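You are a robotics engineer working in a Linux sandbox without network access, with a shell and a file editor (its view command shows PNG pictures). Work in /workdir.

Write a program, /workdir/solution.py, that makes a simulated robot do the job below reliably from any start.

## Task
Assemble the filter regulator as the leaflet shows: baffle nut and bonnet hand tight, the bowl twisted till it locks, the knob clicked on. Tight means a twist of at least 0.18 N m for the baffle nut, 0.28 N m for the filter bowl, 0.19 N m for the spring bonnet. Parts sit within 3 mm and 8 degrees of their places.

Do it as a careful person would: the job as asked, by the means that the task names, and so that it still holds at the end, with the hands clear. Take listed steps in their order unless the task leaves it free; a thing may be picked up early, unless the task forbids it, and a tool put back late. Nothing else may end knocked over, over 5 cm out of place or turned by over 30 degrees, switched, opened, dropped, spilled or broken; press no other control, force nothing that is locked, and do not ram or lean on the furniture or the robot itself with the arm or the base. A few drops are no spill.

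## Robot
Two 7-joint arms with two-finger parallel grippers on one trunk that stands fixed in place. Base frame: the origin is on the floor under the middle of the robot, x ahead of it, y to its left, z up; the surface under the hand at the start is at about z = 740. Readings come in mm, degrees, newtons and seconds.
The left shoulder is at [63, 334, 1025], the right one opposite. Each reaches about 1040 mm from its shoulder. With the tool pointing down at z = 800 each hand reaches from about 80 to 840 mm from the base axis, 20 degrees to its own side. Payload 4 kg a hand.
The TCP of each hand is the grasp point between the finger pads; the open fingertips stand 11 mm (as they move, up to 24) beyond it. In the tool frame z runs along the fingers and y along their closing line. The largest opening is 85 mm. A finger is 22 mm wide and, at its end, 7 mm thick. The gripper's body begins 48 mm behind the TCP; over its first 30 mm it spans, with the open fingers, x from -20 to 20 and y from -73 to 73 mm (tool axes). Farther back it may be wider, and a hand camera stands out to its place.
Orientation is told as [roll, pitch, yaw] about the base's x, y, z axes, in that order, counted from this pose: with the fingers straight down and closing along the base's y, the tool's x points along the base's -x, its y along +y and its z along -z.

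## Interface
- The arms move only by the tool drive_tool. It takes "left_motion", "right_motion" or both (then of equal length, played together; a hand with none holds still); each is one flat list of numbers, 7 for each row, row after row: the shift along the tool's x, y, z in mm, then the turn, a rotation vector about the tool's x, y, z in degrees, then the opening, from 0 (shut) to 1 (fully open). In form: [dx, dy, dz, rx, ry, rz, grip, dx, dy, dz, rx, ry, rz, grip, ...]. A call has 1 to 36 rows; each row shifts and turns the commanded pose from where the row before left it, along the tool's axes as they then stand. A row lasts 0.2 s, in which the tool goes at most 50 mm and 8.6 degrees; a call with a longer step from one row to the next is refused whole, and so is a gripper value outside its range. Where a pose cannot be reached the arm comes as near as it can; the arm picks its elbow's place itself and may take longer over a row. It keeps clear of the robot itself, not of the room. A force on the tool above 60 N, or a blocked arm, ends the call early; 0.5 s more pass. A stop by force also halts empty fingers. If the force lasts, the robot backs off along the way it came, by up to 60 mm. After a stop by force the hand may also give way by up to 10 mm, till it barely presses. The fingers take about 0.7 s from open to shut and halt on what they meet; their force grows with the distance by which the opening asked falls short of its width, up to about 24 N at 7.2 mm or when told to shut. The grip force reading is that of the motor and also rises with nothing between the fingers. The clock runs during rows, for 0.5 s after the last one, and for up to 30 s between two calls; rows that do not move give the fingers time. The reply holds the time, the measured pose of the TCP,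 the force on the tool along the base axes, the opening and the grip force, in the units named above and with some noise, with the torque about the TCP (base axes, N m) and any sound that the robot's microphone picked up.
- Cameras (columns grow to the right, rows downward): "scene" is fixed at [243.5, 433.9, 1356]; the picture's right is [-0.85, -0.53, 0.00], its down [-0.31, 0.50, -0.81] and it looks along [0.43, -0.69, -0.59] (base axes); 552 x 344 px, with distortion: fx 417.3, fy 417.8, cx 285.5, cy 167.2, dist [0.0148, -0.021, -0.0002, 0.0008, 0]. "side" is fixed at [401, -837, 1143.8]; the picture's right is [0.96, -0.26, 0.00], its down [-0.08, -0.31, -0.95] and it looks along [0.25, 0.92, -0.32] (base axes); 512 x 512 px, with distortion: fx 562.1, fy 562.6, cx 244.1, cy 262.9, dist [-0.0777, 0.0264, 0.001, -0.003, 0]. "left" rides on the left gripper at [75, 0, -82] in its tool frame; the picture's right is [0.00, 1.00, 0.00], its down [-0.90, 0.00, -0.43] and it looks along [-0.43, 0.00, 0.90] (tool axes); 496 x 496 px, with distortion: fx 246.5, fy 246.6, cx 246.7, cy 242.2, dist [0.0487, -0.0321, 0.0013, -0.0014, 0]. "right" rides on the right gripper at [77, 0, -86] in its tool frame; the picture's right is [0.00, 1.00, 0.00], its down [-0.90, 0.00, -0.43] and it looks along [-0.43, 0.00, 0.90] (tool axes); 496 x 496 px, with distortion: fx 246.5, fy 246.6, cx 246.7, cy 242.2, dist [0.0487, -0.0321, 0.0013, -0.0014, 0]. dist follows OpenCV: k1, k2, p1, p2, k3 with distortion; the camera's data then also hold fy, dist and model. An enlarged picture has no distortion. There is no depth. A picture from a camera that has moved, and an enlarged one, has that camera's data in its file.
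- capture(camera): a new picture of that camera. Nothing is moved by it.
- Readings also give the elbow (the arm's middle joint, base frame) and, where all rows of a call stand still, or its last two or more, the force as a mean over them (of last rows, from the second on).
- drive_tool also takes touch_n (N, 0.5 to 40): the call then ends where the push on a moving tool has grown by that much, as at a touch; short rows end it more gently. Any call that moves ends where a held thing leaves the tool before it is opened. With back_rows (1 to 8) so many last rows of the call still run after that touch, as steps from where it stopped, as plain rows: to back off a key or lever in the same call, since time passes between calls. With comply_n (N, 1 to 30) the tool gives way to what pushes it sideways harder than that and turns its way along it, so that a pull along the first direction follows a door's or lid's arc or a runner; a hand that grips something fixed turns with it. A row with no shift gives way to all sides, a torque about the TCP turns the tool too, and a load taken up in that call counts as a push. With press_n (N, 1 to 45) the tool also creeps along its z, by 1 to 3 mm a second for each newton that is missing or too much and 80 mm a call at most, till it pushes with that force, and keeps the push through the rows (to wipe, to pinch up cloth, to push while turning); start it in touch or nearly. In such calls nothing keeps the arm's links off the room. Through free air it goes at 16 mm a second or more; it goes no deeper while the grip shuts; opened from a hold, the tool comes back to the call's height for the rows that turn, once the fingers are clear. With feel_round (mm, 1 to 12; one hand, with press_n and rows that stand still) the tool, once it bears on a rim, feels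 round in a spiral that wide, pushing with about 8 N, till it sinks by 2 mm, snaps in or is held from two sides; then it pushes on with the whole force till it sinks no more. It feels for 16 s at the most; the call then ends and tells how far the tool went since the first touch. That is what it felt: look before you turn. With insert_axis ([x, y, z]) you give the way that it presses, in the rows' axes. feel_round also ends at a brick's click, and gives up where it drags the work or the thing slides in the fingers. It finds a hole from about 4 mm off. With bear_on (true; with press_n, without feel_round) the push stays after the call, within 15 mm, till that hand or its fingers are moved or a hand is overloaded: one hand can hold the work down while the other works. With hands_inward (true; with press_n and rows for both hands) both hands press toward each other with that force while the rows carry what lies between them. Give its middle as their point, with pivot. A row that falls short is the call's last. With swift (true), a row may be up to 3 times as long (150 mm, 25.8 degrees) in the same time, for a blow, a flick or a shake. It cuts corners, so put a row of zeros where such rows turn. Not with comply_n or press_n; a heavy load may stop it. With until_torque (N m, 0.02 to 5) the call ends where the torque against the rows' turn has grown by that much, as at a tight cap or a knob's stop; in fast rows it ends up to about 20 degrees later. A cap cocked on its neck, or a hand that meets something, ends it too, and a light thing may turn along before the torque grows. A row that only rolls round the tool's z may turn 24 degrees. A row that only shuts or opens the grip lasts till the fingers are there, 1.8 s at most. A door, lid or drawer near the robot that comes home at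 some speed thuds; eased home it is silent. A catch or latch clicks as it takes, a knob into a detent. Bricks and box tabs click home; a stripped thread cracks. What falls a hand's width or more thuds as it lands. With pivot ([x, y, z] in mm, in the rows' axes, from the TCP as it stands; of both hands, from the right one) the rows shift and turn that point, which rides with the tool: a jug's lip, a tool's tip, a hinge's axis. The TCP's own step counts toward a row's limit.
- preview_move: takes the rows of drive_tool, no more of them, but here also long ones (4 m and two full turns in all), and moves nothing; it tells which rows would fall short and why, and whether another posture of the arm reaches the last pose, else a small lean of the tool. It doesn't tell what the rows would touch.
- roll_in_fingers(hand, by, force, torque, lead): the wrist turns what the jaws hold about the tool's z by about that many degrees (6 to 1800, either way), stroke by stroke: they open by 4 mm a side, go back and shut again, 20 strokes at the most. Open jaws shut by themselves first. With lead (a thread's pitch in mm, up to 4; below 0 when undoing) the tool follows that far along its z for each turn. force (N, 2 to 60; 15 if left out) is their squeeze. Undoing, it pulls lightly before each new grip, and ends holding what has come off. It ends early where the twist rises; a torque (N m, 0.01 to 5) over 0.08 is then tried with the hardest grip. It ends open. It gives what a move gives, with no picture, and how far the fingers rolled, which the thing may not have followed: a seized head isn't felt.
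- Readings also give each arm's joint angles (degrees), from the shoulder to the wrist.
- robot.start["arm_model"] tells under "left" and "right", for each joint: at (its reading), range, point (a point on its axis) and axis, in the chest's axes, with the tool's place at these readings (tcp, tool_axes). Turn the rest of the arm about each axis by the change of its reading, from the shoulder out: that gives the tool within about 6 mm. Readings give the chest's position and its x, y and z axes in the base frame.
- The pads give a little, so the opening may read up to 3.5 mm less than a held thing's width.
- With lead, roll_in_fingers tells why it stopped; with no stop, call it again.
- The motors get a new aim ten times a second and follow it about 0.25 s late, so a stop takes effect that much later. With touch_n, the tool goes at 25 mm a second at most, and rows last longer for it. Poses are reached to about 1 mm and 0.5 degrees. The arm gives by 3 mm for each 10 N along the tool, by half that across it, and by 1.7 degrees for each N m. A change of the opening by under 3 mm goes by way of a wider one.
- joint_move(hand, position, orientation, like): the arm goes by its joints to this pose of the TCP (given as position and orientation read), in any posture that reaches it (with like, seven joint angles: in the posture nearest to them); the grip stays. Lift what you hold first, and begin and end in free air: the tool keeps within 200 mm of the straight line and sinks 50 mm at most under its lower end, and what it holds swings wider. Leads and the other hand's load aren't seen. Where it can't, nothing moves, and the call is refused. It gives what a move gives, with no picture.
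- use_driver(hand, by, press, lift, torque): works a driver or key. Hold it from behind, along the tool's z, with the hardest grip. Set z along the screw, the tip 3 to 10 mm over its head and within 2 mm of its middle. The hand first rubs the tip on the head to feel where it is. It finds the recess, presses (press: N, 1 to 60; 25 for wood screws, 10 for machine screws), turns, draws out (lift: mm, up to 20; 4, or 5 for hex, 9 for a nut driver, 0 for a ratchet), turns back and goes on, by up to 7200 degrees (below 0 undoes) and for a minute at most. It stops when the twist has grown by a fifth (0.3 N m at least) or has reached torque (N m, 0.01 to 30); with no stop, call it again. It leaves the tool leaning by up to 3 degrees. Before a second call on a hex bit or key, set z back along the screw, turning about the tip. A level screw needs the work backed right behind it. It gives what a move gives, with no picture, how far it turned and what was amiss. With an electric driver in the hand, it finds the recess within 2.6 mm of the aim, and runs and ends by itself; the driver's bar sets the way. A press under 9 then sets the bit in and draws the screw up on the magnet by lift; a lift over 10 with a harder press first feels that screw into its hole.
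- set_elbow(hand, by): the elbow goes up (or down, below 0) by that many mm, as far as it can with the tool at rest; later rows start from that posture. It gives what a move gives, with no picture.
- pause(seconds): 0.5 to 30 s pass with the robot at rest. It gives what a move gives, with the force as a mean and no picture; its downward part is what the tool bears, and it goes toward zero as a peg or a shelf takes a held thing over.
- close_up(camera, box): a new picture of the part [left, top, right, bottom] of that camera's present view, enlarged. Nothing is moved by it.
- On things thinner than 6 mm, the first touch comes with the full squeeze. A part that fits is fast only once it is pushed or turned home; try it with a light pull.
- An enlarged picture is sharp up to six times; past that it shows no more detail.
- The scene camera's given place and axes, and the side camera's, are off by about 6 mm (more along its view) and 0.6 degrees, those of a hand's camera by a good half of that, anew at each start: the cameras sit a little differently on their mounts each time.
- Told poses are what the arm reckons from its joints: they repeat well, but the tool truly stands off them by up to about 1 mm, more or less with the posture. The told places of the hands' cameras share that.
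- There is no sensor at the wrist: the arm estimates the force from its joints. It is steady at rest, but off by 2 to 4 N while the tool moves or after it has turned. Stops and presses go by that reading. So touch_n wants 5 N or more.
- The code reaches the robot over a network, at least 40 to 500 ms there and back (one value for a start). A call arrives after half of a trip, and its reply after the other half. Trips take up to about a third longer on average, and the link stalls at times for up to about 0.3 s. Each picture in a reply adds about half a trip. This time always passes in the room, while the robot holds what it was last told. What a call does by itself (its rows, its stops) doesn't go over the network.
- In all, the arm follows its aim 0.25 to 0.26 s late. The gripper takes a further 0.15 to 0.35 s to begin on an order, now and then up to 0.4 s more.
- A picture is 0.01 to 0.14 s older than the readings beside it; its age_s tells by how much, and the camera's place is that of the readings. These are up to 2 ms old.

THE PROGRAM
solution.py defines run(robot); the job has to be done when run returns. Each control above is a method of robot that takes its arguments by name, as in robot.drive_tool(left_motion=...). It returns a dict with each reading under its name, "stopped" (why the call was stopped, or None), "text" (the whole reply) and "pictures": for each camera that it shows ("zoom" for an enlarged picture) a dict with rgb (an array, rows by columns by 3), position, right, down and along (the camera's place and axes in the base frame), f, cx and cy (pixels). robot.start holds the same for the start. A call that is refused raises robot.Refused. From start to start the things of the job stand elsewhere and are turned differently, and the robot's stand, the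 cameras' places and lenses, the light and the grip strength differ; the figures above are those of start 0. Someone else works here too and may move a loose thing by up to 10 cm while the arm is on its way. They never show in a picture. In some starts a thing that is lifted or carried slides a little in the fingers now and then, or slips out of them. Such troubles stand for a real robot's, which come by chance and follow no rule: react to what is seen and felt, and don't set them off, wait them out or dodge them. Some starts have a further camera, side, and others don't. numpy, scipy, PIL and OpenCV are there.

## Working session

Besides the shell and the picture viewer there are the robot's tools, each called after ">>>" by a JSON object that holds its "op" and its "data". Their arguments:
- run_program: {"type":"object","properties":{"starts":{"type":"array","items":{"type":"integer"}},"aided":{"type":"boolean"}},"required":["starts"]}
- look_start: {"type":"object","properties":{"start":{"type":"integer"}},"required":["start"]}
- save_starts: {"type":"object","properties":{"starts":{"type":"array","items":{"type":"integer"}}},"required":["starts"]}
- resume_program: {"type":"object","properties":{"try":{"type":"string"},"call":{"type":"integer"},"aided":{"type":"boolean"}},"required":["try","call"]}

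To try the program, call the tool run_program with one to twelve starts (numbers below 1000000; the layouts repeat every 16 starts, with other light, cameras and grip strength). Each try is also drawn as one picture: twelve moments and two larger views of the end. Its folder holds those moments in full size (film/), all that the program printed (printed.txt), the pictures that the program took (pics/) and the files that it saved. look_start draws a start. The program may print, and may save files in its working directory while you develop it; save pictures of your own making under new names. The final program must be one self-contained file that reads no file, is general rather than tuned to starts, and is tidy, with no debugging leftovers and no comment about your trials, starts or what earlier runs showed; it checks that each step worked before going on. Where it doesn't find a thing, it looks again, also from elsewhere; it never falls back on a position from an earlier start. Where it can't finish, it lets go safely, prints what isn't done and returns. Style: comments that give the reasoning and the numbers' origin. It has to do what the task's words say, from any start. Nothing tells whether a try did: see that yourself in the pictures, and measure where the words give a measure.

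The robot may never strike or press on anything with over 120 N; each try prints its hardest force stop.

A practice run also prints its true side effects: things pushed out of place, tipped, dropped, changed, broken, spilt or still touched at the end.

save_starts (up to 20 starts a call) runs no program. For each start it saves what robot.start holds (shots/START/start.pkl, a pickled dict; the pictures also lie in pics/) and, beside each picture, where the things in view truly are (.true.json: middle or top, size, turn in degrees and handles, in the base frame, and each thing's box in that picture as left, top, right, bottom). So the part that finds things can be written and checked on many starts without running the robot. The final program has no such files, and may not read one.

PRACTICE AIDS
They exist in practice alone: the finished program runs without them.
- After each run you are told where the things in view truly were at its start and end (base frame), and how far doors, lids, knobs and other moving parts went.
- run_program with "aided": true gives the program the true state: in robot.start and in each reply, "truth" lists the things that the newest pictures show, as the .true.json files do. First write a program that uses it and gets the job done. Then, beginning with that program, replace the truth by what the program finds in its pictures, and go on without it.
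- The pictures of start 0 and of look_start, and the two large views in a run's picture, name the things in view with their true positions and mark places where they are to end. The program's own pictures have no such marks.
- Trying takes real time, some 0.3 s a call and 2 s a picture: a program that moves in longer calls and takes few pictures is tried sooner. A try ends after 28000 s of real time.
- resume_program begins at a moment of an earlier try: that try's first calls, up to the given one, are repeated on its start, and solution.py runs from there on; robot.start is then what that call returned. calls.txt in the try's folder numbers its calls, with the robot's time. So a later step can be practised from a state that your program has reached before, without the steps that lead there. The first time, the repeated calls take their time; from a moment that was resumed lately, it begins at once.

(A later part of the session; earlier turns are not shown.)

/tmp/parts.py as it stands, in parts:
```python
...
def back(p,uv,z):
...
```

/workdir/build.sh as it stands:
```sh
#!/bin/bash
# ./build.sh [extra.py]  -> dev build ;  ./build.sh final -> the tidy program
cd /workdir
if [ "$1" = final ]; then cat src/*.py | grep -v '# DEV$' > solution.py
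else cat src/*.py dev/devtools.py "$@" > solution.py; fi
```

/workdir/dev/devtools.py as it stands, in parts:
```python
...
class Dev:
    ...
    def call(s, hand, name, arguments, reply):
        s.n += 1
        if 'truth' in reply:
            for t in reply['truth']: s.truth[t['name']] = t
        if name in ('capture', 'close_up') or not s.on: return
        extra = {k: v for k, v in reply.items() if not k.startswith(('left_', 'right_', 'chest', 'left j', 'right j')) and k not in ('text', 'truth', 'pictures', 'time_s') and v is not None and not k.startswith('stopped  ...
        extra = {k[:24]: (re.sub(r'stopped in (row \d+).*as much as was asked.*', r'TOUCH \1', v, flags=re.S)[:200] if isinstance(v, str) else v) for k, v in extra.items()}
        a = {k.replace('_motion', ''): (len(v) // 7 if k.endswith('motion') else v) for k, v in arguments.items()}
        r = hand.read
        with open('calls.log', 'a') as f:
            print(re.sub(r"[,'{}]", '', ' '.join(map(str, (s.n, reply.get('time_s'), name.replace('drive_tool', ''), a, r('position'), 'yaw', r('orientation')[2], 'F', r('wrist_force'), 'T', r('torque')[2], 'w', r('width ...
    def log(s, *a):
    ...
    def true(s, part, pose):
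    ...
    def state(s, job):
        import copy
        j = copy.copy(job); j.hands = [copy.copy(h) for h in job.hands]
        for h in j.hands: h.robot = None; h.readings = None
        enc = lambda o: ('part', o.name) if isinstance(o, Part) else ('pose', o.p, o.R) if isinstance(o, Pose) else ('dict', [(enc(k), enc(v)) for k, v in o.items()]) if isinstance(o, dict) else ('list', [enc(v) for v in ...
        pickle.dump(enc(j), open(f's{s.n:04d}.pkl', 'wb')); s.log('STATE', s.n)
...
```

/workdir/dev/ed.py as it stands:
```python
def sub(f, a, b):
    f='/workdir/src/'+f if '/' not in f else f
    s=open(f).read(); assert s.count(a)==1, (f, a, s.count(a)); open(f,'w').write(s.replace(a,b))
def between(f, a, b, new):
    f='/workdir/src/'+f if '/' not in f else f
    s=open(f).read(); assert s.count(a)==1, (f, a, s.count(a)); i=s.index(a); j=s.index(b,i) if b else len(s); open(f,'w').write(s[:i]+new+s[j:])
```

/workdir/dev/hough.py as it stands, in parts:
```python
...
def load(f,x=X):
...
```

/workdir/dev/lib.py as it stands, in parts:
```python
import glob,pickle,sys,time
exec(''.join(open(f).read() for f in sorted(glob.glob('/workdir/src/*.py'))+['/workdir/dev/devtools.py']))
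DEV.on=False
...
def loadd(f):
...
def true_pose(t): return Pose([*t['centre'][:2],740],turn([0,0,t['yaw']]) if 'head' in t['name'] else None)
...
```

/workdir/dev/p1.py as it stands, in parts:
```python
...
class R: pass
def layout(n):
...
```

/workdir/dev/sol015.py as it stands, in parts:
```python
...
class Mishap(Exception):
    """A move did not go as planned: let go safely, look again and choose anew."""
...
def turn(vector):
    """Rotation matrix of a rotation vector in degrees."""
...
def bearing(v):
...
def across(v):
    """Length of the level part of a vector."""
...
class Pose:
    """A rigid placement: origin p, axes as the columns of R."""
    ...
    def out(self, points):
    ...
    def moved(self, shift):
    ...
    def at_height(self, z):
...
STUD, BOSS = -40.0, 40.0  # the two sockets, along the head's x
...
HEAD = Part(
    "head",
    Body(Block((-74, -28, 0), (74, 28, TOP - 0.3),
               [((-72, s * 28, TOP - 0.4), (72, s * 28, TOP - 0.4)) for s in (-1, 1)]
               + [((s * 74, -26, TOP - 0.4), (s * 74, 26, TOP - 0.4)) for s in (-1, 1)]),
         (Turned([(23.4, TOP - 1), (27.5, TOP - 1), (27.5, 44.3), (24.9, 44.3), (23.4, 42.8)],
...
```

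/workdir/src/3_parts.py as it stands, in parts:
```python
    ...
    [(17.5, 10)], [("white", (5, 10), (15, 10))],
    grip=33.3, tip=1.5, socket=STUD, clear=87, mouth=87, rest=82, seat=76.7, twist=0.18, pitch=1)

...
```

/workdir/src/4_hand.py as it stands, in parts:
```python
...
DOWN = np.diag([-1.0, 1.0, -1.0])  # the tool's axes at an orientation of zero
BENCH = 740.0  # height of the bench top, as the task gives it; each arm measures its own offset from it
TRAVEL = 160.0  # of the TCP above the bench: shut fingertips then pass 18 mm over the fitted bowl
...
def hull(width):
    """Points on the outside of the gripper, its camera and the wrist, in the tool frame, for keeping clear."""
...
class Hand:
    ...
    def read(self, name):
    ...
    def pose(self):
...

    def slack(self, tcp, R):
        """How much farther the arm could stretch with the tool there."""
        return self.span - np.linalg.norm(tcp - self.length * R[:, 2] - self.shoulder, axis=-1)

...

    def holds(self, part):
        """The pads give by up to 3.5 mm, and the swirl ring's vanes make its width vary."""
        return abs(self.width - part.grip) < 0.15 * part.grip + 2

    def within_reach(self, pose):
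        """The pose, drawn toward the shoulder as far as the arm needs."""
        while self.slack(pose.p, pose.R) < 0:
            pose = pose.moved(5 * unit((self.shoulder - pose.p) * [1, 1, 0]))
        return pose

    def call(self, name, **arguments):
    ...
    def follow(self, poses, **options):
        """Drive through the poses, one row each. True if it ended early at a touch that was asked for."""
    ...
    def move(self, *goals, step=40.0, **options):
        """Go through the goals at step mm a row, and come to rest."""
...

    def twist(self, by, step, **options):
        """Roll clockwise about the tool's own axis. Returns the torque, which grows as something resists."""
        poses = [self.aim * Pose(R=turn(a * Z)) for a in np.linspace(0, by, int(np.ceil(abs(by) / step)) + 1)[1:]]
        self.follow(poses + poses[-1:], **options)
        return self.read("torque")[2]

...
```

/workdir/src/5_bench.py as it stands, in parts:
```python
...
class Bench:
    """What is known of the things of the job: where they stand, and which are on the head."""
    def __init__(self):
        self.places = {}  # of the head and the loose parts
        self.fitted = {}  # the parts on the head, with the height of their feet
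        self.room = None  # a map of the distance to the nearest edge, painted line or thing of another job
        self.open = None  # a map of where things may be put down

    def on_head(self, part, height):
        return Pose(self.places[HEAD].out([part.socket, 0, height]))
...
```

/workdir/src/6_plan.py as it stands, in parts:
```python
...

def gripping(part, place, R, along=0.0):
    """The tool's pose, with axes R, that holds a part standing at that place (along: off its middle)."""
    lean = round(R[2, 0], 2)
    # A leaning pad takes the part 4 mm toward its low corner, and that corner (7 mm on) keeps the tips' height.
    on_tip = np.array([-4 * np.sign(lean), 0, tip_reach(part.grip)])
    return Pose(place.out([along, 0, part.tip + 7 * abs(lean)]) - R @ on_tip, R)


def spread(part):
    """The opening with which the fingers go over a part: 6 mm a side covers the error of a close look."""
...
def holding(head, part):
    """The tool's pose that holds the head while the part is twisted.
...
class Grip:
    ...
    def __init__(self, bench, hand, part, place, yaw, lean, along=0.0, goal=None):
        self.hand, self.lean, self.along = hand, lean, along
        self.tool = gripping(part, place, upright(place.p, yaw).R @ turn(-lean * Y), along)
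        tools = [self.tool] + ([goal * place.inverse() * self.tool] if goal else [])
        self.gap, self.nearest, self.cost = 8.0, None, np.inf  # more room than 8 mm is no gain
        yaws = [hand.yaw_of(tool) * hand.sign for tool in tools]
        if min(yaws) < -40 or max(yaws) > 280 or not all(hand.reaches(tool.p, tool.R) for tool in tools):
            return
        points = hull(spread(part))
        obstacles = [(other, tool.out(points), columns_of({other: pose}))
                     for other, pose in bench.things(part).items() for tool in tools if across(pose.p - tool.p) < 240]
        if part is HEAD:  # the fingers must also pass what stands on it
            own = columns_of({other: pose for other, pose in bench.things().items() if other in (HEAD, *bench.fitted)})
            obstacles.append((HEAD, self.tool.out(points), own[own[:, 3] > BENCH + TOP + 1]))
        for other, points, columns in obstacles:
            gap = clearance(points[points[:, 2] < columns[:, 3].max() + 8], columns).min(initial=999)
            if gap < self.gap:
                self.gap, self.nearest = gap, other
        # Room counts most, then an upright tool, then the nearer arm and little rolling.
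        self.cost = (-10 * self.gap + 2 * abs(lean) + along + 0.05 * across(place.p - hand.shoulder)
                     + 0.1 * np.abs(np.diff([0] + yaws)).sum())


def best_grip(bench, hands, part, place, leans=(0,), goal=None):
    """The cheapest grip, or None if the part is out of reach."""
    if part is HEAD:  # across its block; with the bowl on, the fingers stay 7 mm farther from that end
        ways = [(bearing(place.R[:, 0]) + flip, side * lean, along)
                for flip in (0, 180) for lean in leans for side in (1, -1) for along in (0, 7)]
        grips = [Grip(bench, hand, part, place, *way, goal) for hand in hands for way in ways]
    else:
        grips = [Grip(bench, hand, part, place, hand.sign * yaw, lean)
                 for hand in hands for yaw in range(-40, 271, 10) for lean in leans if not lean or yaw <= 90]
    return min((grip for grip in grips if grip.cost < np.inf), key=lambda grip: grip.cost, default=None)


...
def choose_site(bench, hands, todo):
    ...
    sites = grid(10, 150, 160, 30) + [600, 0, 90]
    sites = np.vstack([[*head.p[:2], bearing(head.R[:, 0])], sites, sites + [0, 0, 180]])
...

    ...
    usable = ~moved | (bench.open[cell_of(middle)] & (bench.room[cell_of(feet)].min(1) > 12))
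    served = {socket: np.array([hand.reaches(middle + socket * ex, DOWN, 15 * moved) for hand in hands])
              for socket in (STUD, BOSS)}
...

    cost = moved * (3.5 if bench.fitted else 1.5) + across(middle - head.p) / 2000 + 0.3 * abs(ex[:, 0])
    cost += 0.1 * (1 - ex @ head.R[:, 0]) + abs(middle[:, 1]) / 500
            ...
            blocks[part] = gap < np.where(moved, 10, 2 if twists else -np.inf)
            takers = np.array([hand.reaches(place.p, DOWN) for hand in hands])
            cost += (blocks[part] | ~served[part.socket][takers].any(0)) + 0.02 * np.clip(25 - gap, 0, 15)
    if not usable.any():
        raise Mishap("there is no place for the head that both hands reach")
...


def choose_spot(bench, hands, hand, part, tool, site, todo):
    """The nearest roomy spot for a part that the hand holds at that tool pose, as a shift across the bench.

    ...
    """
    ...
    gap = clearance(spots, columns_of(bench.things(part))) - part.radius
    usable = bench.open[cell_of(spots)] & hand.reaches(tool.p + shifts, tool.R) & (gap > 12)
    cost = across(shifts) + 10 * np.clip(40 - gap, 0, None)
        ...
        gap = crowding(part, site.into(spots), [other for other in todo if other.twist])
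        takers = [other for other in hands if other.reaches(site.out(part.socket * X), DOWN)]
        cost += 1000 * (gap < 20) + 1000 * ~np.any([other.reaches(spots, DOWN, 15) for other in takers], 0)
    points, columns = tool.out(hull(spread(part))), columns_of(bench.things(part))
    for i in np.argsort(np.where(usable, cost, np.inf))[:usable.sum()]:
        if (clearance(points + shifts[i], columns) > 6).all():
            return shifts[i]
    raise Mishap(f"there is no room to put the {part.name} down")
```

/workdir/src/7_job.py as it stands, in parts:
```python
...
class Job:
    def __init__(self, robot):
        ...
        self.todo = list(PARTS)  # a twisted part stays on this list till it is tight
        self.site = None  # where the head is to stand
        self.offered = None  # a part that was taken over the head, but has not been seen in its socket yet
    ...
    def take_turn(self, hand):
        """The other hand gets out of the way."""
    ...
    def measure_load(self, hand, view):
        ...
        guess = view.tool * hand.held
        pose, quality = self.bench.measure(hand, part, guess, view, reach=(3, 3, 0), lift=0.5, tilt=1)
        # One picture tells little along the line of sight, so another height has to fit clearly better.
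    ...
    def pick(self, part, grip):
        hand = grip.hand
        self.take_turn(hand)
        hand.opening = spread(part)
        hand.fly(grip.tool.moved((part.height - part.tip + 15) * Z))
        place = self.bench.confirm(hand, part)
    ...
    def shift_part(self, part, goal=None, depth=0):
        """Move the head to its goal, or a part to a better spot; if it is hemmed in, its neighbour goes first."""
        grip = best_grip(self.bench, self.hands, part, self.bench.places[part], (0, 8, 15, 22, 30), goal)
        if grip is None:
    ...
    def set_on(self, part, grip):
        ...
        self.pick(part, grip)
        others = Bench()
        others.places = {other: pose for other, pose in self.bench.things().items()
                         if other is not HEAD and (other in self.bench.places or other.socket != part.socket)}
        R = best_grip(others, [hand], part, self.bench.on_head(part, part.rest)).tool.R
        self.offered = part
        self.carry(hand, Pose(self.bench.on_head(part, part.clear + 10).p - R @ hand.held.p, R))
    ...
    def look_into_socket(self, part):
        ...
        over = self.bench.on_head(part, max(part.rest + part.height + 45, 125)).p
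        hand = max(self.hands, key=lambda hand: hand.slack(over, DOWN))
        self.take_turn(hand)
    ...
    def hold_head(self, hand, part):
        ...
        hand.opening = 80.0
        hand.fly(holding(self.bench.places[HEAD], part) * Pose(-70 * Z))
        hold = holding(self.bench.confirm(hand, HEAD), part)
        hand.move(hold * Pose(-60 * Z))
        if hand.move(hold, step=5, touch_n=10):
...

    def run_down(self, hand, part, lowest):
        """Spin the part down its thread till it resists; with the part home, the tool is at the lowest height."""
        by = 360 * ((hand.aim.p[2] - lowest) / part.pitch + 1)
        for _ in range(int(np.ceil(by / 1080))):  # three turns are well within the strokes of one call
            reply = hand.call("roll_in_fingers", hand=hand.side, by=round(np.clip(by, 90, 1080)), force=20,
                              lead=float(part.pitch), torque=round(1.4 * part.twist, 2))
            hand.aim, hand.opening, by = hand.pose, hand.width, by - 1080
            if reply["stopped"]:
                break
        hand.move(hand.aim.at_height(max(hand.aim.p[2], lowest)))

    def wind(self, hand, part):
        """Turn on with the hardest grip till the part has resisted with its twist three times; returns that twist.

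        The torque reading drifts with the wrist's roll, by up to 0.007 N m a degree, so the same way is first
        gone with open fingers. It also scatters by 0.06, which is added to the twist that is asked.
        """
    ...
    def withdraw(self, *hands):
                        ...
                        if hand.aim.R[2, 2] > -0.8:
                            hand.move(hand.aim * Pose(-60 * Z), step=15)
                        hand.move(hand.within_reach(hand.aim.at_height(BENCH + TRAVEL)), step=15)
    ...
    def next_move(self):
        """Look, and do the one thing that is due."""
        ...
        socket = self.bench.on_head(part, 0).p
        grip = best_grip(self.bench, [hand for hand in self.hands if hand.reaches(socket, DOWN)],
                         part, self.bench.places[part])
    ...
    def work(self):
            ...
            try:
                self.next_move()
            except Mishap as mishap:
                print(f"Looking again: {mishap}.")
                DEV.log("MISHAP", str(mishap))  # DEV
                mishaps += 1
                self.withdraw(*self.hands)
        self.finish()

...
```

```bash
cd /workdir; python3 - <<'E'
exec(open('/workdir/dev/ed.py').read())
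f='4_hand.py'
between(f,'    def slack(self','    def holds(self','''    def slack(self, tcp, axis=-Z):
        """How much farther the arm could stretch with the tool there, pointing along that axis."""
        return self.span - np.linalg.norm(tcp - self.length * axis - self.shoulder, axis=-1)

    def reaches(self, tcp, axis=-Z, margin=0):
        """Whether the tool gets over that place at its travelling height."""
        return self.slack(tcp * [1, 1, 0] + (BENCH + TRAVEL) * Z, axis) >= margin

    def unwound(self, yaw):
        """The yaw as the last joint counts it, whose range is centred about 120 degrees toward the arm's side."""
        return (yaw - 120 * self.sign + 180) % 360 - 180 + 120 * self.sign

    def can_roll(self, yaw):
        """The joint turns 190 degrees either way; the rest of the arm's posture takes up to 30 of them."""
        return abs(self.unwound(yaw) - 120 * self.sign) <= 160

    def yaw_of(self, pose):
        return self.unwound(bearing([pose.R[1, 1] - pose.R[0, 0], -pose.R[0, 1] - pose.R[1, 0]]))

''')
sub(f,'while self.slack(pose.p, pose.R) < 0:','while self.slack(pose.p, pose.R[:, 2]) < 0:')
f='6_plan.py'
between(f,'        yaws = [hand.yaw_of(tool) * hand.sign','        points = hull(spread(part))','''        yaws = [hand.yaw_of(tool) for tool in tools]
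        if not all(hand.can_roll(yaw) and hand.reaches(tool.p, tool.R[:, 2]) for yaw, tool in zip(yaws, tools)):
            return
''')
between(f,'    served = {socket:','    cost = moved *','''    usable &= ~moved | np.any([hand.reaches(head.p) & hand.reaches(middle) & hand.can_roll(sites[0, 2] + flip)
                               & hand.can_roll(sites[:, 2] + flip) for hand in hands for flip in (0, 180)], 0)
    served = {socket: np.array([hand.reaches(middle + socket * ex, margin=15 * moved) for hand in hands])
              for socket in (STUD, BOSS)}
    for part in todo:
        usable &= served[part.socket].any(0)
    for part in twists:  # with the head across the robot, each arm works at its own end and they never cross
        near = holding(Pose(), part) * Pose(-APPROACH * Z)
        tcp, axis = middle + near.p[0] * ex + near.p[2] * Z, near.R[0, 2] * ex + near.R[2, 2] * Z
        left, right = served[part.socket] & [hand.slack(tcp, axis) > 15 * moved for hand in hands[::-1]]
        usable &= np.where(part.socket * ex[:, 1] > 0, left, right) & (abs(ex[:, 1]) > np.cos(np.radians(36)))

''')
sub(f,'hand.reaches(place.p, DOWN)','hand.reaches(place.p)')
sub(f,'hand.reaches(tool.p + shifts, tool.R)','hand.reaches(tool.p + shifts, tool.R[:, 2])')
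sub(f,'other.reaches(site.out(part.socket * X), DOWN)','other.reaches(site.out(part.socket * X))')
sub(f,'other.reaches(spots, DOWN, 15)','other.reaches(spots, margin=15)')
sub(f,'''def gripping(part''','''APPROACH = 65.0  # the holding hand comes in along its axis from that far back


def gripping(part''')
f='7_job.py'
sub(f,'hand.slack(over, DOWN)','hand.slack(over)')
sub(f,'hand.reaches(socket, DOWN)','hand.reaches(socket)')
sub(f,'''part) * Pose(-70 * Z))''','''part) * Pose(-APPROACH * Z))''')
sub(f,'''hand.move(hold * Pose(-60 * Z))''','''hand.move(hold * Pose((10 - APPROACH) * Z))''')
sub(f,'''hand.move(hand.aim * Pose(-60 * Z), step=15)''','''hand.move(hand.within_reach(hand.aim * Pose(-APPROACH * Z)), step=15)''')
sub(f,'''reach=(3, 3, 0), lift=0.5, tilt=1)''','''reach=(3, 3, 0), tilt=1)''')
between(f,'    def run_down(self','    def wind(self','''    def run_down(self, hand, part, lowest):
        """Spin the part down its thread till it resists; with the part home, the tool is at the lowest height."""
        height, wrist = hand.aim.p[2], hand.read("joint angles")[6]
        left = 360 * ((height - lowest) / part.pitch + 1)  # a turn to spare
        for _ in range(5):  # a call ends after a minute, which is two turns or more
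            reply = hand.call("roll_in_fingers", hand=hand.side, by=round(min(left, 1080)), force=20,
                              lead=float(part.pitch), torque=round(1.4 * part.twist, 2))
            left, height = left - reply["fingers rolled"], height - part.pitch * reply["fingers rolled"] / 360
            if reply["stopped"] or left < 60:
                break
        hand.aim, hand.opening = hand.pose, hand.width
        # The wrist may stand at the end of its range, where the yaw no longer tells which way is back.
        hand.twist(hand.sign * (wrist - hand.read("joint angles")[6]), 20)
        hand.move(hand.aim.at_height(max(height, lowest)))

''')
sub('4_hand.py','np.linspace(0, by, int(np.ceil(abs(by) / step)) + 1)[1:]]','np.linspace(0, by, int(abs(by) / step + 0.99) + 1)]')
sub('4_hand.py','self.follow(poses + poses[-1:], **options)','self.follow(poses[1:] + poses[-1:])')
sub('4_hand.py','def twist(self, by, step, **options):','def twist(self, by, step):')
E
./build.sh; cat dev/p1.py; grep -h 'baffle nut.*true' runs/019_start*/calls.log | awk '$8+0>60' | cut -c1-150 | head -12
```

```text
# offline planner check on the true layouts
exec(open('/workdir/dev/lib.py').read())
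import json
class R: pass
def layout(n):
    T={}
    for f in glob.glob(f'shots/{n}/pics/*.true.json'):
        d=json.load(open(f))
        for t in (d if isinstance(d,list) else d.get('things',[])): T[t['name']]=t
    return T
for d in sorted(glob.glob('runs/014_*')):
    n=int(d.split('start')[1]); T=pickle.load(open(d+'/truth.pkl','rb')); V=[loadd(d+f'/d00{k}.pkl') for k in (1,2)]
    for v in V: v.balance(bench_of(v))
    r=R(); r.start=pickle.load(open(f'shots/{n}/start.pkl','rb')); job=Job(r); b=job.bench
    b.places={NAMES[k]:true_pose(t) for k,t in T.items() if k in NAMES}; b.map_room(V)
    out=[]; t0=time.time()
    for it in range(30):
        if not job.todo: break
        part=job.todo[0]
        site,way=choose_site(b,job.hands,job.todo)
        def shift(p,goal=None,depth=0):
            g=best_grip(b,job.hands,p,b.places[p],(0,8,15,22,30),goal)
            if g.gap<2 and g.nearest is not HEAD and g.nearest in b.places and depth<2: return shift(g.nearest,depth=depth+1)
            if goal: b.places[p]=goal
            else:
                g.hand.held=g.tool.inverse()*b.places[p]; b.places[p]=b.places[p].moved(choose_spot(b,job.hands,g.hand,p,g.tool,site,job.todo))
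            out.append(f"[{p.name.split()[-1]} {g.hand.side[0]} lean{g.lean} yaw{g.hand.yaw_of(g.tool):.0f} gap{g.gap:.0f} ->{b.places[p].p[:2].round()}{bearing(b.places[p].R[:,0]):.0f}]")
        if way: shift(way[0]); continue
        if site is not b.places[HEAD]: shift(HEAD,site); continue
        g=best_grip(b,[h for h in job.hands if h.reaches(b.on_head(part,0).p,DOWN)],part,b.places[part])
        if g is None or g.gap<2: shift(part); continue
        del b.places[part]
        others=Bench(); others.places={o:p for o,p in b.things().items() if o is not HEAD and (o in b.places or o.socket!=part.socket)}
        g2=best_grip(others,[g.hand],part,b.on_head(part,part.rest))
        out.append(f"{part.name.split()[-1][:4]}:{g.hand.side[0]}{g.hand.yaw_of(g.tool):.0f}/{g.gap:.0f}>{g.hand.yaw_of(g2.tool):.0f}/{g2.gap:.0f}")
        b.fitted[part]=part.seat; job.todo.pop(0)
    print(n,round(time.time()-t0,1),' '.join(out))
   # fit 69 baffle nut [625.4, 115.5, 97.0] d [0.9, 0.0, -1.0] tilt [-0.7, 0.0] q 0.56 | true-fit [-1.4, 1.5, 1.0]
   # fit 70 baffle nut [624.5, 115.3, 98.2] d [0.1, -0.1, 2.2] tilt [1.9, 0.1] q 0.59 | true-fit [-0.5, 1.7, -0.2]
   # fit 73 baffle nut [623.8, 115.8, 82.3] d [0.4, 0.0, 0.0] q 0.62 | true-fit [-0.8, 1.2, 0.7]
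   # fit 74 baffle nut [626.2, 115.8, 77.0] d [2.9, 0.0, 0.0] q 0.29 | true-fit [-3.2, 1.2, 6.0]
   # fit 84 baffle nut [622.1, 116.4, 82.3] d [-0.6, -0.2, -0.0] q 0.53 | true-fit [0.9, 0.6, 0.7]
   # fit 85 baffle nut [619.6, 115.5, 77.0] d [-3.2, -1.1, 0.0] q 0.27 | true-fit [3.4, 1.5, 6.0]
   # fit 87 baffle nut [623.7, 115.4, 82.3] d [-0.1, -1.9, -0.0] q 0.3 | true-fit [0.3, 2.6, -5.3]
   # fit 88 baffle nut [623.7, 117.4, 77.0] d [-0.1, 0.1, -0.0] q 0.63 | true-fit [0.3, 0.6, 0.0]
   # fit 80 baffle nut [550.6, 40.7, 96.5] d [1.1, 0.0, -1.4] tilt [-0.6, -0.1] q 0.5 | true-fit [-0.6, -0.7, 1.5]
   # fit 81 baffle nut [550.8, 40.7, 96.3] d [1.3, 0.0, 0.4] tilt [-0.7, -0.0] q 0.52 | true-fit [-0.8, -0.7, 1.7]
   # fit 84 baffle nut [550.8, 40.2, 82.1] d [0.5, 0.1, 0.0] q 0.65 | true-fit [0.2, -0.2, 0.9]
   # fit 85 baffle nut [553.2, 40.3, 76.8] d [3.0, 0.2, 0.0] q 0.28 | true-fit [-2.2, -0.3, 6.2]
```

```bash
cd /workdir; python3 - <<'E'
exec(open('/workdir/dev/ed.py').read())
sub('3_parts.py','rest=82, seat=76.7','rest=82.5, seat=76.7')
f='/workdir/dev/p1.py'
between(f,"for d in sorted(glob.glob('runs/014_*')):","    for v in V: v.balance",'''def views(n):
    for d in sorted(glob.glob(f'runs/*_start*')):
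        if int(d.split('start')[1])%16!=n: continue
        fs=sorted(glob.glob(d+'/v*.pkl'))[:2] or ([d+f'/d00{k}.pkl' for k in (1,2)] if '014_' in d else [])
        if fs and fs[0][-8:-4]<'0020' or '014_' in d: return [loadd(f) for f in fs]
for n in (map(int,sys.argv[1:]) if sys.argv[1:] else range(16)):
    V=views(n); T=layout(n)
    if not V: continue
''')
sub(f,',DOWN)]',')]')
sub(f,"f'shots/{n}/pics/*.true.json'","f'/workdir/shots/{n}/pics/*.true.json'")
E
./build.sh; python3 dev/p1.py 2>&1 | cut -c1-420
```

```text
0 1.2 [poppet r lean0 yaw0 gap8 ->[594. -99.]0] [head r lean0 yaw-108 gap8 ->[650. -50.]100] ring:r0/8>0/8 [element l lean8 yaw0 gap8 ->[565. -34.]0] elem:r0/8>0/8 nut:r0/8>0/8 bowl:r0/8>0/8 popp:r-20/6>-30/8 diap:r0/8>-30/8 spri:r0/8>-30/8 bonn:r0/8>0/8 knob:r0/8>0/8
1 1.0 [head l lean0 yaw159 gap8 ->[610.  80.]-110] ring:l0/8>0/8 elem:l0/8>0/8 nut:l0/8>0/8 bowl:l0/8>0/8 popp:r-40/8>20/8 diap:r0/8>20/8 spri:r0/8>20/8 [bonnet r lean8 yaw0 gap8 ->[692. -96.]0] bonn:r0/8>0/8 knob:r0/8>0/8
2 1.3 [head r lean0 yaw-37 gap8 ->[560.   0.]-90] ring:l0/8>0/8 elem:l0/8>0/8 nut:l-10/8>0/8 bowl:l0/8>0/8 [poppet l lean8 yaw0 gap8 ->[714. 155.]0] popp:l0/8>-40/8 [diaphragm r lean8 yaw0 gap8 ->[ 723. -202.]0] diap:r0/8>40/8 spri:r0/8>40/8 bonn:r0/8>0/8 [knob l lean15 yaw0 gap8 ->[697. 102.]0] knob:l0/8>0/8
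Traceback (most recent call last):
  File "/workdir/dev/p1.py", line 26, in <module>
    site,way=choose_site(b,job.hands,job.todo)
             ~~~~~~~~~~~^^^^^^^^^^^^^^^^^^^^^^
  File "<string>", line 991, in choose_site
Mishap: there is no place for the head that both hands reach
```

```bash
cd /workdir; cat > dev/p2.py <<'E'
exec(open('/workdir/dev/p1.py').read().split('for n in (map')[0])
for n in range(16):
    T=layout(n); r=R(); r.start=pickle.load(open(f'shots/{n}/start.pkl','rb')); job=Job(r); h=true_pose(T['regulator head'])
    print(n,h.p[:2],round(bearing(h.R[:,0])),[ (round(x.slack(h.at_height(900).p)), round(x.slack(h.at_height(860).p)), x.shoulder.round()) for x in job.hands], job.hands[0].span.round(), job.hands[0].length.round())
print(r.start['arm_model']['left']['range'],r.start['arm_model']['right']['range'])
E
python3 dev/p2.py
```

```text
0 [ 708. -194.] 72 [(-134, -126, array([  63.,  334., 1025.])), (29, 39, array([  57., -334., 1025.]))] 720.0 310.0
1 [657.  36.] -21 [(27, 36, array([  59.,  335., 1025.])), (-8, 1, array([  57., -335., 1025.]))] 720.0 310.0
2 [606.   1.] -37 [(53, 63, array([  59.,  335., 1025.])), (51, 61, array([  58., -335., 1025.]))] 720.0 310.0
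3 [687.  -7.] -64 [(-17, -8, array([  61.,  335., 1025.])), (-13, -4, array([  57., -334., 1025.]))] 720.0 310.0
4 [694. -67.] 19 [(-54, -45, array([  59.,  335., 1025.])), (5, 15, array([  58., -335., 1025.]))] 720.0 310.0
5 [657.   9.] -87 [(13, 23, array([  57.,  335., 1025.])), (7, 16, array([  60., -335., 1025.]))] 720.0 310.0
6 [699. -22.] 74 [(-35, -26, array([  60.,  336., 1025.])), (-17, -8, array([  57., -334., 1025.]))] 720.0 310.0
7 [722. -90.] 73 [(-90, -82, array([  57.,  335., 1025.])), (-11, -2, array([  58., -335., 1025.]))] 720.0 310.0
8 [691.  89.] -162 [(18, 27, array([  60.,  335., 1025.])), (-63, -55, array([  58., -335., 1025.]))] 720.0 310.0
9 [ 729. -105.] -101 [(-101, -93, array([  61.,  335., 1025.])), (-13, -4, array([  58., -335., 1025.]))] 720.0 310.0
10 [729.  34.] -79 [(-38, -29, array([  58.,  335., 1025.])), (-68, -59, array([  58., -334., 1025.]))] 720.0 310.0
11 [707.  32.] -119 [(-20, -11, array([  57.,  334., 1025.])), (-48, -39, array([  58., -335., 1025.]))] 720.0 310.0
12 [709. -74.] 5 [(-70, -61, array([  59.,  335., 1025.])), (-4, 5, array([  59., -335., 1025.]))] 720.0 310.0
13 [719. -16.] 9 [(-51, -43, array([  57.,  335., 1025.])), (-36, -27, array([  59., -335., 1025.]))] 720.0 310.0
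14 [680.  19.] -91 [(0, 9, array([  60.,  335., 1025.])), (-19, -11, array([  57., -335., 1025.]))] 720.0 310.0
15 [ 723. -138.] -89 [(-115, -107, array([  60.,  335., 1025.])), (1, 11, array([  56., -334., 1025.]))] 720.0 310.0
[[-175.0, 175.0], [-126.0, 126.0], [-175.0, 175.0], [2.0, 145.0], [-175.0, 175.0], [-117.0, 117.0], [-175.0, 175.0]] [[-175.0, 175.0], [-126.0, 126.0], [-175.0, 175.0], [2.0, 145.0], [-175.0, 175.0], [-117.0, 117.0], [-175.0, 175.0]]
```

```bash
cd /workdir; python3 - <<'E'
exec(open('/workdir/dev/ed.py').read())
f='6_plan.py'
between(f,'    usable &= ~moved | np.any([hand.reaches(head.p)','    served = {socket','')
between(f,'    if not usable.any():','def choose_spot','''    for i in np.argsort(np.where(usable, cost, np.inf))[:usable.sum()]:
        site = Pose(middle[i], turn(sites[i, 2] * Z)) if moved[i] else head
        if not moved[i] or best_grip(bench, hands, HEAD, head, LEANS, site):
            return site, [part for part in blocks if blocks[part][i]]
    raise Mishap("the head can't be brought to where both hands reach it")


''')
sub(f,'''APPROACH = 65.0''','''LEANS = (0, 8, 15, 22, 30)  # a tool that leans forward reaches farther
APPROACH = 65.0''')
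sub(f,'range(-40, 271, 10)','range(-20, 271, 10)')
sub(f,'''        # Room counts most, then an upright tool, then the nearer arm and little rolling.
        self.cost = (-10 * self.gap + 2 * abs(lean) + along + 0.05 * across(place.p - hand.shoulder)
''','''        # Room counts most, then not failing the same way twice, an upright tool, the nearer arm and little rolling.
        self.part, self.yaw = part, yaws[0]
        failures = sum(old.part is part and old.hand is hand and abs(old.yaw - self.yaw) < 35 for old in bench.failed)
        self.cost = (-10 * self.gap + 15 * failures + 2 * abs(lean) + along + 0.05 * across(place.p - hand.shoulder)
''')
f='5_bench.py'
sub(f,'''        self.open = None  # a map of where things may be put down
''','''        self.open = None  # a map of where things may be put down
        self.failed = []  # the grips that were in use at a mishap
''')
f='4_hand.py'
between(f,'    def unwound(self','    def yaw_of','''    def unwound(self, yaw):
        """The yaw as the last joint counts it, whose range is centred about 130 degrees toward the arm's side."""
        return (yaw - 130 * self.sign + 180) % 360 - 180 + 130 * self.sign

    def can_roll(self, yaw):
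        """The joint turns 175 degrees either way; the rest of the arm's posture takes up to 20 of them."""
        return abs(self.unwound(yaw) - 130 * self.sign) <= 155

''')
f='7_job.py'
sub(f,'(0, 8, 15, 22, 30), goal','LEANS, goal')
sub(f,'''        hand = grip.hand
        self.take_turn(hand)
        hand.opening = spread(part)
''','''        hand, self.grips = grip.hand, [grip]
        self.take_turn(hand)
        hand.opening = spread(part)
''')
sub(f,'''        others = Bench()
''','''        others = Bench()
        others.failed = self.bench.failed
''')
sub(f,'''        R = best_grip(others, [hand], part, self.bench.on_head(part, part.rest)).tool.R
''','''        self.grips.append(best_grip(others, [hand], part, self.bench.on_head(part, part.rest)))
        R = self.grips[-1].tool.R
''')
sub(f,'''        self.site = None  # where''','''        self.grips = []  # those of the present move
        self.site = None  # where''')
sub(f,'''            try:
                self.next_move()
''','''            try:
                self.grips = []
                self.next_move()
''')
sub(f,'''                mishaps += 1
''','''                mishaps += 1
                self.bench.failed += self.grips
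''')
f='/workdir/dev/devtools.py'
sub(f,"'yaw', r('orientation')[2],","'yaw', r('orientation')[2], 'j', round(r('joint angles')[6]),")
sub(f,"        for h in j.hands: h.robot = None;","        j.grips = []; j.bench = copy.copy(j.bench); j.bench.failed = []\n        for h in j.hands: h.robot = None;")
E
./build.sh; python3 dev/p1.py 2>&1 | cut -c1-420
```

```text
0 1.0 [element l lean8 yaw0 gap8 ->[ 575. -114.]0] [head r lean8 yaw-108 gap8 ->[660.  30.]-100] ring:l0/8>0/8 elem:l0/8>0/8 nut:l0/8>0/8 bowl:l0/8>0/8 popp:r-70/8>-50/8 diap:r0/8>-50/8 spri:r0/8>-50/8 bonn:r0/8>0/8 knob:r0/8>0/8
1 1.0 [head l lean0 yaw159 gap8 ->[610.  80.]-110] ring:l0/8>0/8 elem:l0/8>0/8 nut:l0/8>0/8 bowl:l0/8>0/8 popp:r-40/8>20/8 diap:r0/8>20/8 spri:r0/8>20/8 [bonnet r lean8 yaw0 gap8 ->[692. -96.]0] bonn:r0/8>0/8 knob:r0/8>0/8
2 1.2 [head r lean0 yaw-37 gap8 ->[560.   0.]-90] ring:l0/8>0/8 elem:l0/8>0/8 nut:l-10/8>0/8 bowl:l0/8>0/8 [poppet l lean8 yaw0 gap8 ->[714. 155.]0] popp:l0/8>40/8 [diaphragm r lean8 yaw0 gap8 ->[ 723. -202.]0] diap:r0/8>-40/8 spri:r0/8>-40/8 bonn:r0/8>0/8 [knob l lean15 yaw0 gap8 ->[697. 102.]0] knob:l0/8>0/8
3 1.1 [head l lean-8 yaw116 gap8 ->[660. -10.]-90] ring:l0/8>0/8 elem:l0/8>0/8 [nut r lean15 yaw0 gap8 ->[572. -34.]0] nut:l0/8>0/8 bowl:l0/8>0/8 popp:r0/8>-40/8 [diaphragm l lean0 yaw0 gap8 ->[578. 100.]0] diap:r0/8>-40/8 [spring r lean8 yaw0 gap8 ->[ 729. -252.]0] spri:r0/8>-40/8 bonn:r0/8>0/8 knob:r0/8>0/8
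4 1.2 [ring l lean0 yaw0 gap8 ->[562. -36.]0] [head l lean-22 yaw199 gap1 ->[670.   0.]-90] ring:l0/8>0/8 elem:l0/8>0/8 nut:l-20/8>0/8 bowl:l0/8>0/8 [poppet l lean15 yaw-20 gap7 ->[589.  42.]0] popp:r-40/8>-40/8 diap:r0/8>-40/8 spri:r0/8>-40/8 bonn:r0/8>0/8 [knob r lean8 yaw0 gap8 ->[ 714. -159.]0] knob:r0/8>0/8
5 0.9 [bonnet r lean0 yaw0 gap8 ->[ 605. -194.]0] ring:l0/8>0/8 elem:l0/8>0/8 nut:l0/8>0/8 bowl:l0/8>0/8 [poppet l lean15 yaw-10 gap8 ->[579. 102.]0] popp:r0/8>-30/8 diap:r0/8>-30/8 spri:r0/8>-30/8 bonn:r0/8>0/8 knob:r0/8>0/8
6 1.0 [head r lean-8 yaw-106 gap8 ->[640. -40.]-100] ring:l0/8>0/8 elem:r0/8>0/8 nut:l0/8>0/8 bowl:l0/8>0/8 [poppet r lean8 yaw0 gap8 ->[ 724. -203.]0] popp:r0/8>-50/8 diap:r10/5>-50/8 spri:r0/8>-50/8 bonn:r0/8>0/8 knob:r0/8>0/8
7 1.0 [head r lean-8 yaw-107 gap8 ->[500.  40.]90] ring:r0/8>0/8 elem:l0/8>0/8 nut:l0/8>0/8 bowl:r0/8>0/8 [poppet l lean15 yaw0 gap8 ->[684.  70.]0] popp:l0/8>40/8 diap:l0/8>40/8 [spring l lean15 yaw0 gap8 ->[693.  92.]0] spri:l0/8>40/8 bonn:r0/8>0/8 knob:r0/8>0/8
8 1.0 [head l lean0 yaw18 gap8 ->[610. 100.]-90] [ring l lean8 yaw0 gap8 ->[719. 173.]0] ring:l0/8>0/8 elem:l0/8>0/8 nut:l0/8>0/8 bowl:l0/8>0/8 popp:l0/8>40/8 diap:r0/8>-40/8 spri:l20/5>40/8 bonn:r0/8>0/8 knob:r0/8>0/8
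10 1.1 [knob r lean0 yaw0 gap8 ->[ 614. -125.]0] [head l lean-15 yaw101 gap3 ->[510. -60.]-90] ring:l0/8>0/8 elem:l0/8>0/8 nut:l30/8>0/8 bowl:l0/8>0/8 popp:l0/8>40/8 diap:r20/8>-40/8 spri:r0/8>-40/8 bonn:r0/8>0/8 knob:r0/8>0/8
12 1.1 [head r lean8 yaw5 gap8 ->[580. -40.]120] ring:l30/8>0/8 elem:l0/8>0/8 nut:l0/8>0/8 bowl:r0/8>0/8 popp:l0/8>-10/8 [diaphragm r lean15 yaw0 gap8 ->[ 729. -253.]0] diap:r0/8>-10/8 spri:r0/8>-10/8 bonn:r0/8>0/8 [knob l lean8 yaw0 gap8 ->[697. 104.]0] knob:l0/8>0/8
```

```bash
cd /workdir; python3 - <<'E'
exec(open('/workdir/dev/ed.py').read())
f='6_plan.py'
between(f,'    for i in np.argsort(np.where(usable, cost, np.inf))[:usable.sum()]:\n        site =','def choose_spot','''    cost[~usable] = np.inf
    options = [(cost[0], 0, head)]
    for yaw in np.unique(sites[1:, 2]):  # how well a hand can take it there depends mostly on the turn
        i = np.argmin(np.where(moved & (sites[:, 2] == yaw), cost, np.inf))
        site = Pose(middle[i], turn(yaw * Z))
        grip = moved[i] and cost[i] < cost[0] and best_grip(bench, hands, HEAD, head, LEANS, site)
        if grip:
            options.append((cost[i] + 0.15 * (8 - max(grip.gap, 0)) + 0.01 * abs(grip.lean), i, site))
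    least, best, site = min(options, key=lambda option: option[0])
    if least == np.inf:
        raise Mishap("the head can't be brought to where both hands reach it")
    return site, [part for part in blocks if blocks[part][best]]


''')
E
./build.sh; python3 dev/p1.py 0 4 6 7 10 12 2>&1 | cut -c1-300
```

```text
0 1.2 [element l lean8 yaw0 gap8 ->[ 575. -114.]0] [head r lean8 yaw-108 gap8 ->[660.  30.]-100] ring:l0/8>0/8 elem:l0/8>0/8 nut:l0/8>0/8 bowl:l0/8>0/8 popp:r-70/8>-50/8 diap:r0/8>-50/8 spri:r0/8>-50/8 bonn:r0/8>0/8 knob:r0/8>0/8
4 1.9 [element l lean0 yaw0 gap8 ->[623.  88.]0] [head r lean0 yaw-161 gap8 ->[570. -30.]90] ring:l0/8>0/8 elem:l0/8>0/8 nut:l-20/8>0/8 bowl:l0/8>0/8 [poppet l lean15 yaw0 gap8 ->[689.  82.]0] popp:l0/8>40/8 diap:r0/8>-40/8 spri:l0/8>40/8 bonn:r0/8>0/8 [knob r lean8 yaw0 gap8 ->[ 714. -159.]0] knob:
6 1.1 [head r lean-8 yaw-106 gap8 ->[640. -40.]-100] ring:l0/8>0/8 elem:r0/8>0/8 nut:l0/8>0/8 bowl:l0/8>0/8 [poppet r lean8 yaw0 gap8 ->[ 724. -203.]0] popp:r0/8>-50/8 diap:r10/5>-50/8 spri:r0/8>-50/8 bonn:r0/8>0/8 knob:r0/8>0/8
7 1.1 [head r lean-8 yaw-107 gap8 ->[500.  40.]90] ring:r0/8>0/8 elem:l0/8>0/8 nut:l0/8>0/8 bowl:r0/8>0/8 [poppet l lean15 yaw0 gap8 ->[684.  70.]0] popp:l0/8>40/8 diap:l0/8>40/8 [spring l lean15 yaw0 gap8 ->[693.  92.]0] spri:l0/8>40/8 bonn:r0/8>0/8 knob:r0/8>0/8
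10 1.3 [nut l lean0 yaw0 gap8 ->[591.  31.]0] [head l lean-15 yaw101 gap3 ->[500.  60.]-90] ring:l0/8>0/8 elem:l0/8>0/8 nut:l0/8>0/8 bowl:l0/8>0/8 popp:l-10/8>40/8 diap:r0/8>-40/8 spri:r0/8>-40/8 bonn:r0/8>0/8 knob:r0/8>0/8
12 1.3 [head r lean8 yaw5 gap8 ->[580. -40.]120] ring:l30/8>0/8 elem:l0/8>0/8 nut:l0/8>0/8 bowl:r0/8>0/8 popp:l0/8>-10/8 [diaphragm r lean15 yaw0 gap8 ->[ 729. -253.]0] diap:r0/8>-10/8 spri:r0/8>-10/8 bonn:r0/8>0/8 [knob l lean8 yaw0 gap8 ->[697. 104.]0] knob:l0/8>0/8
```

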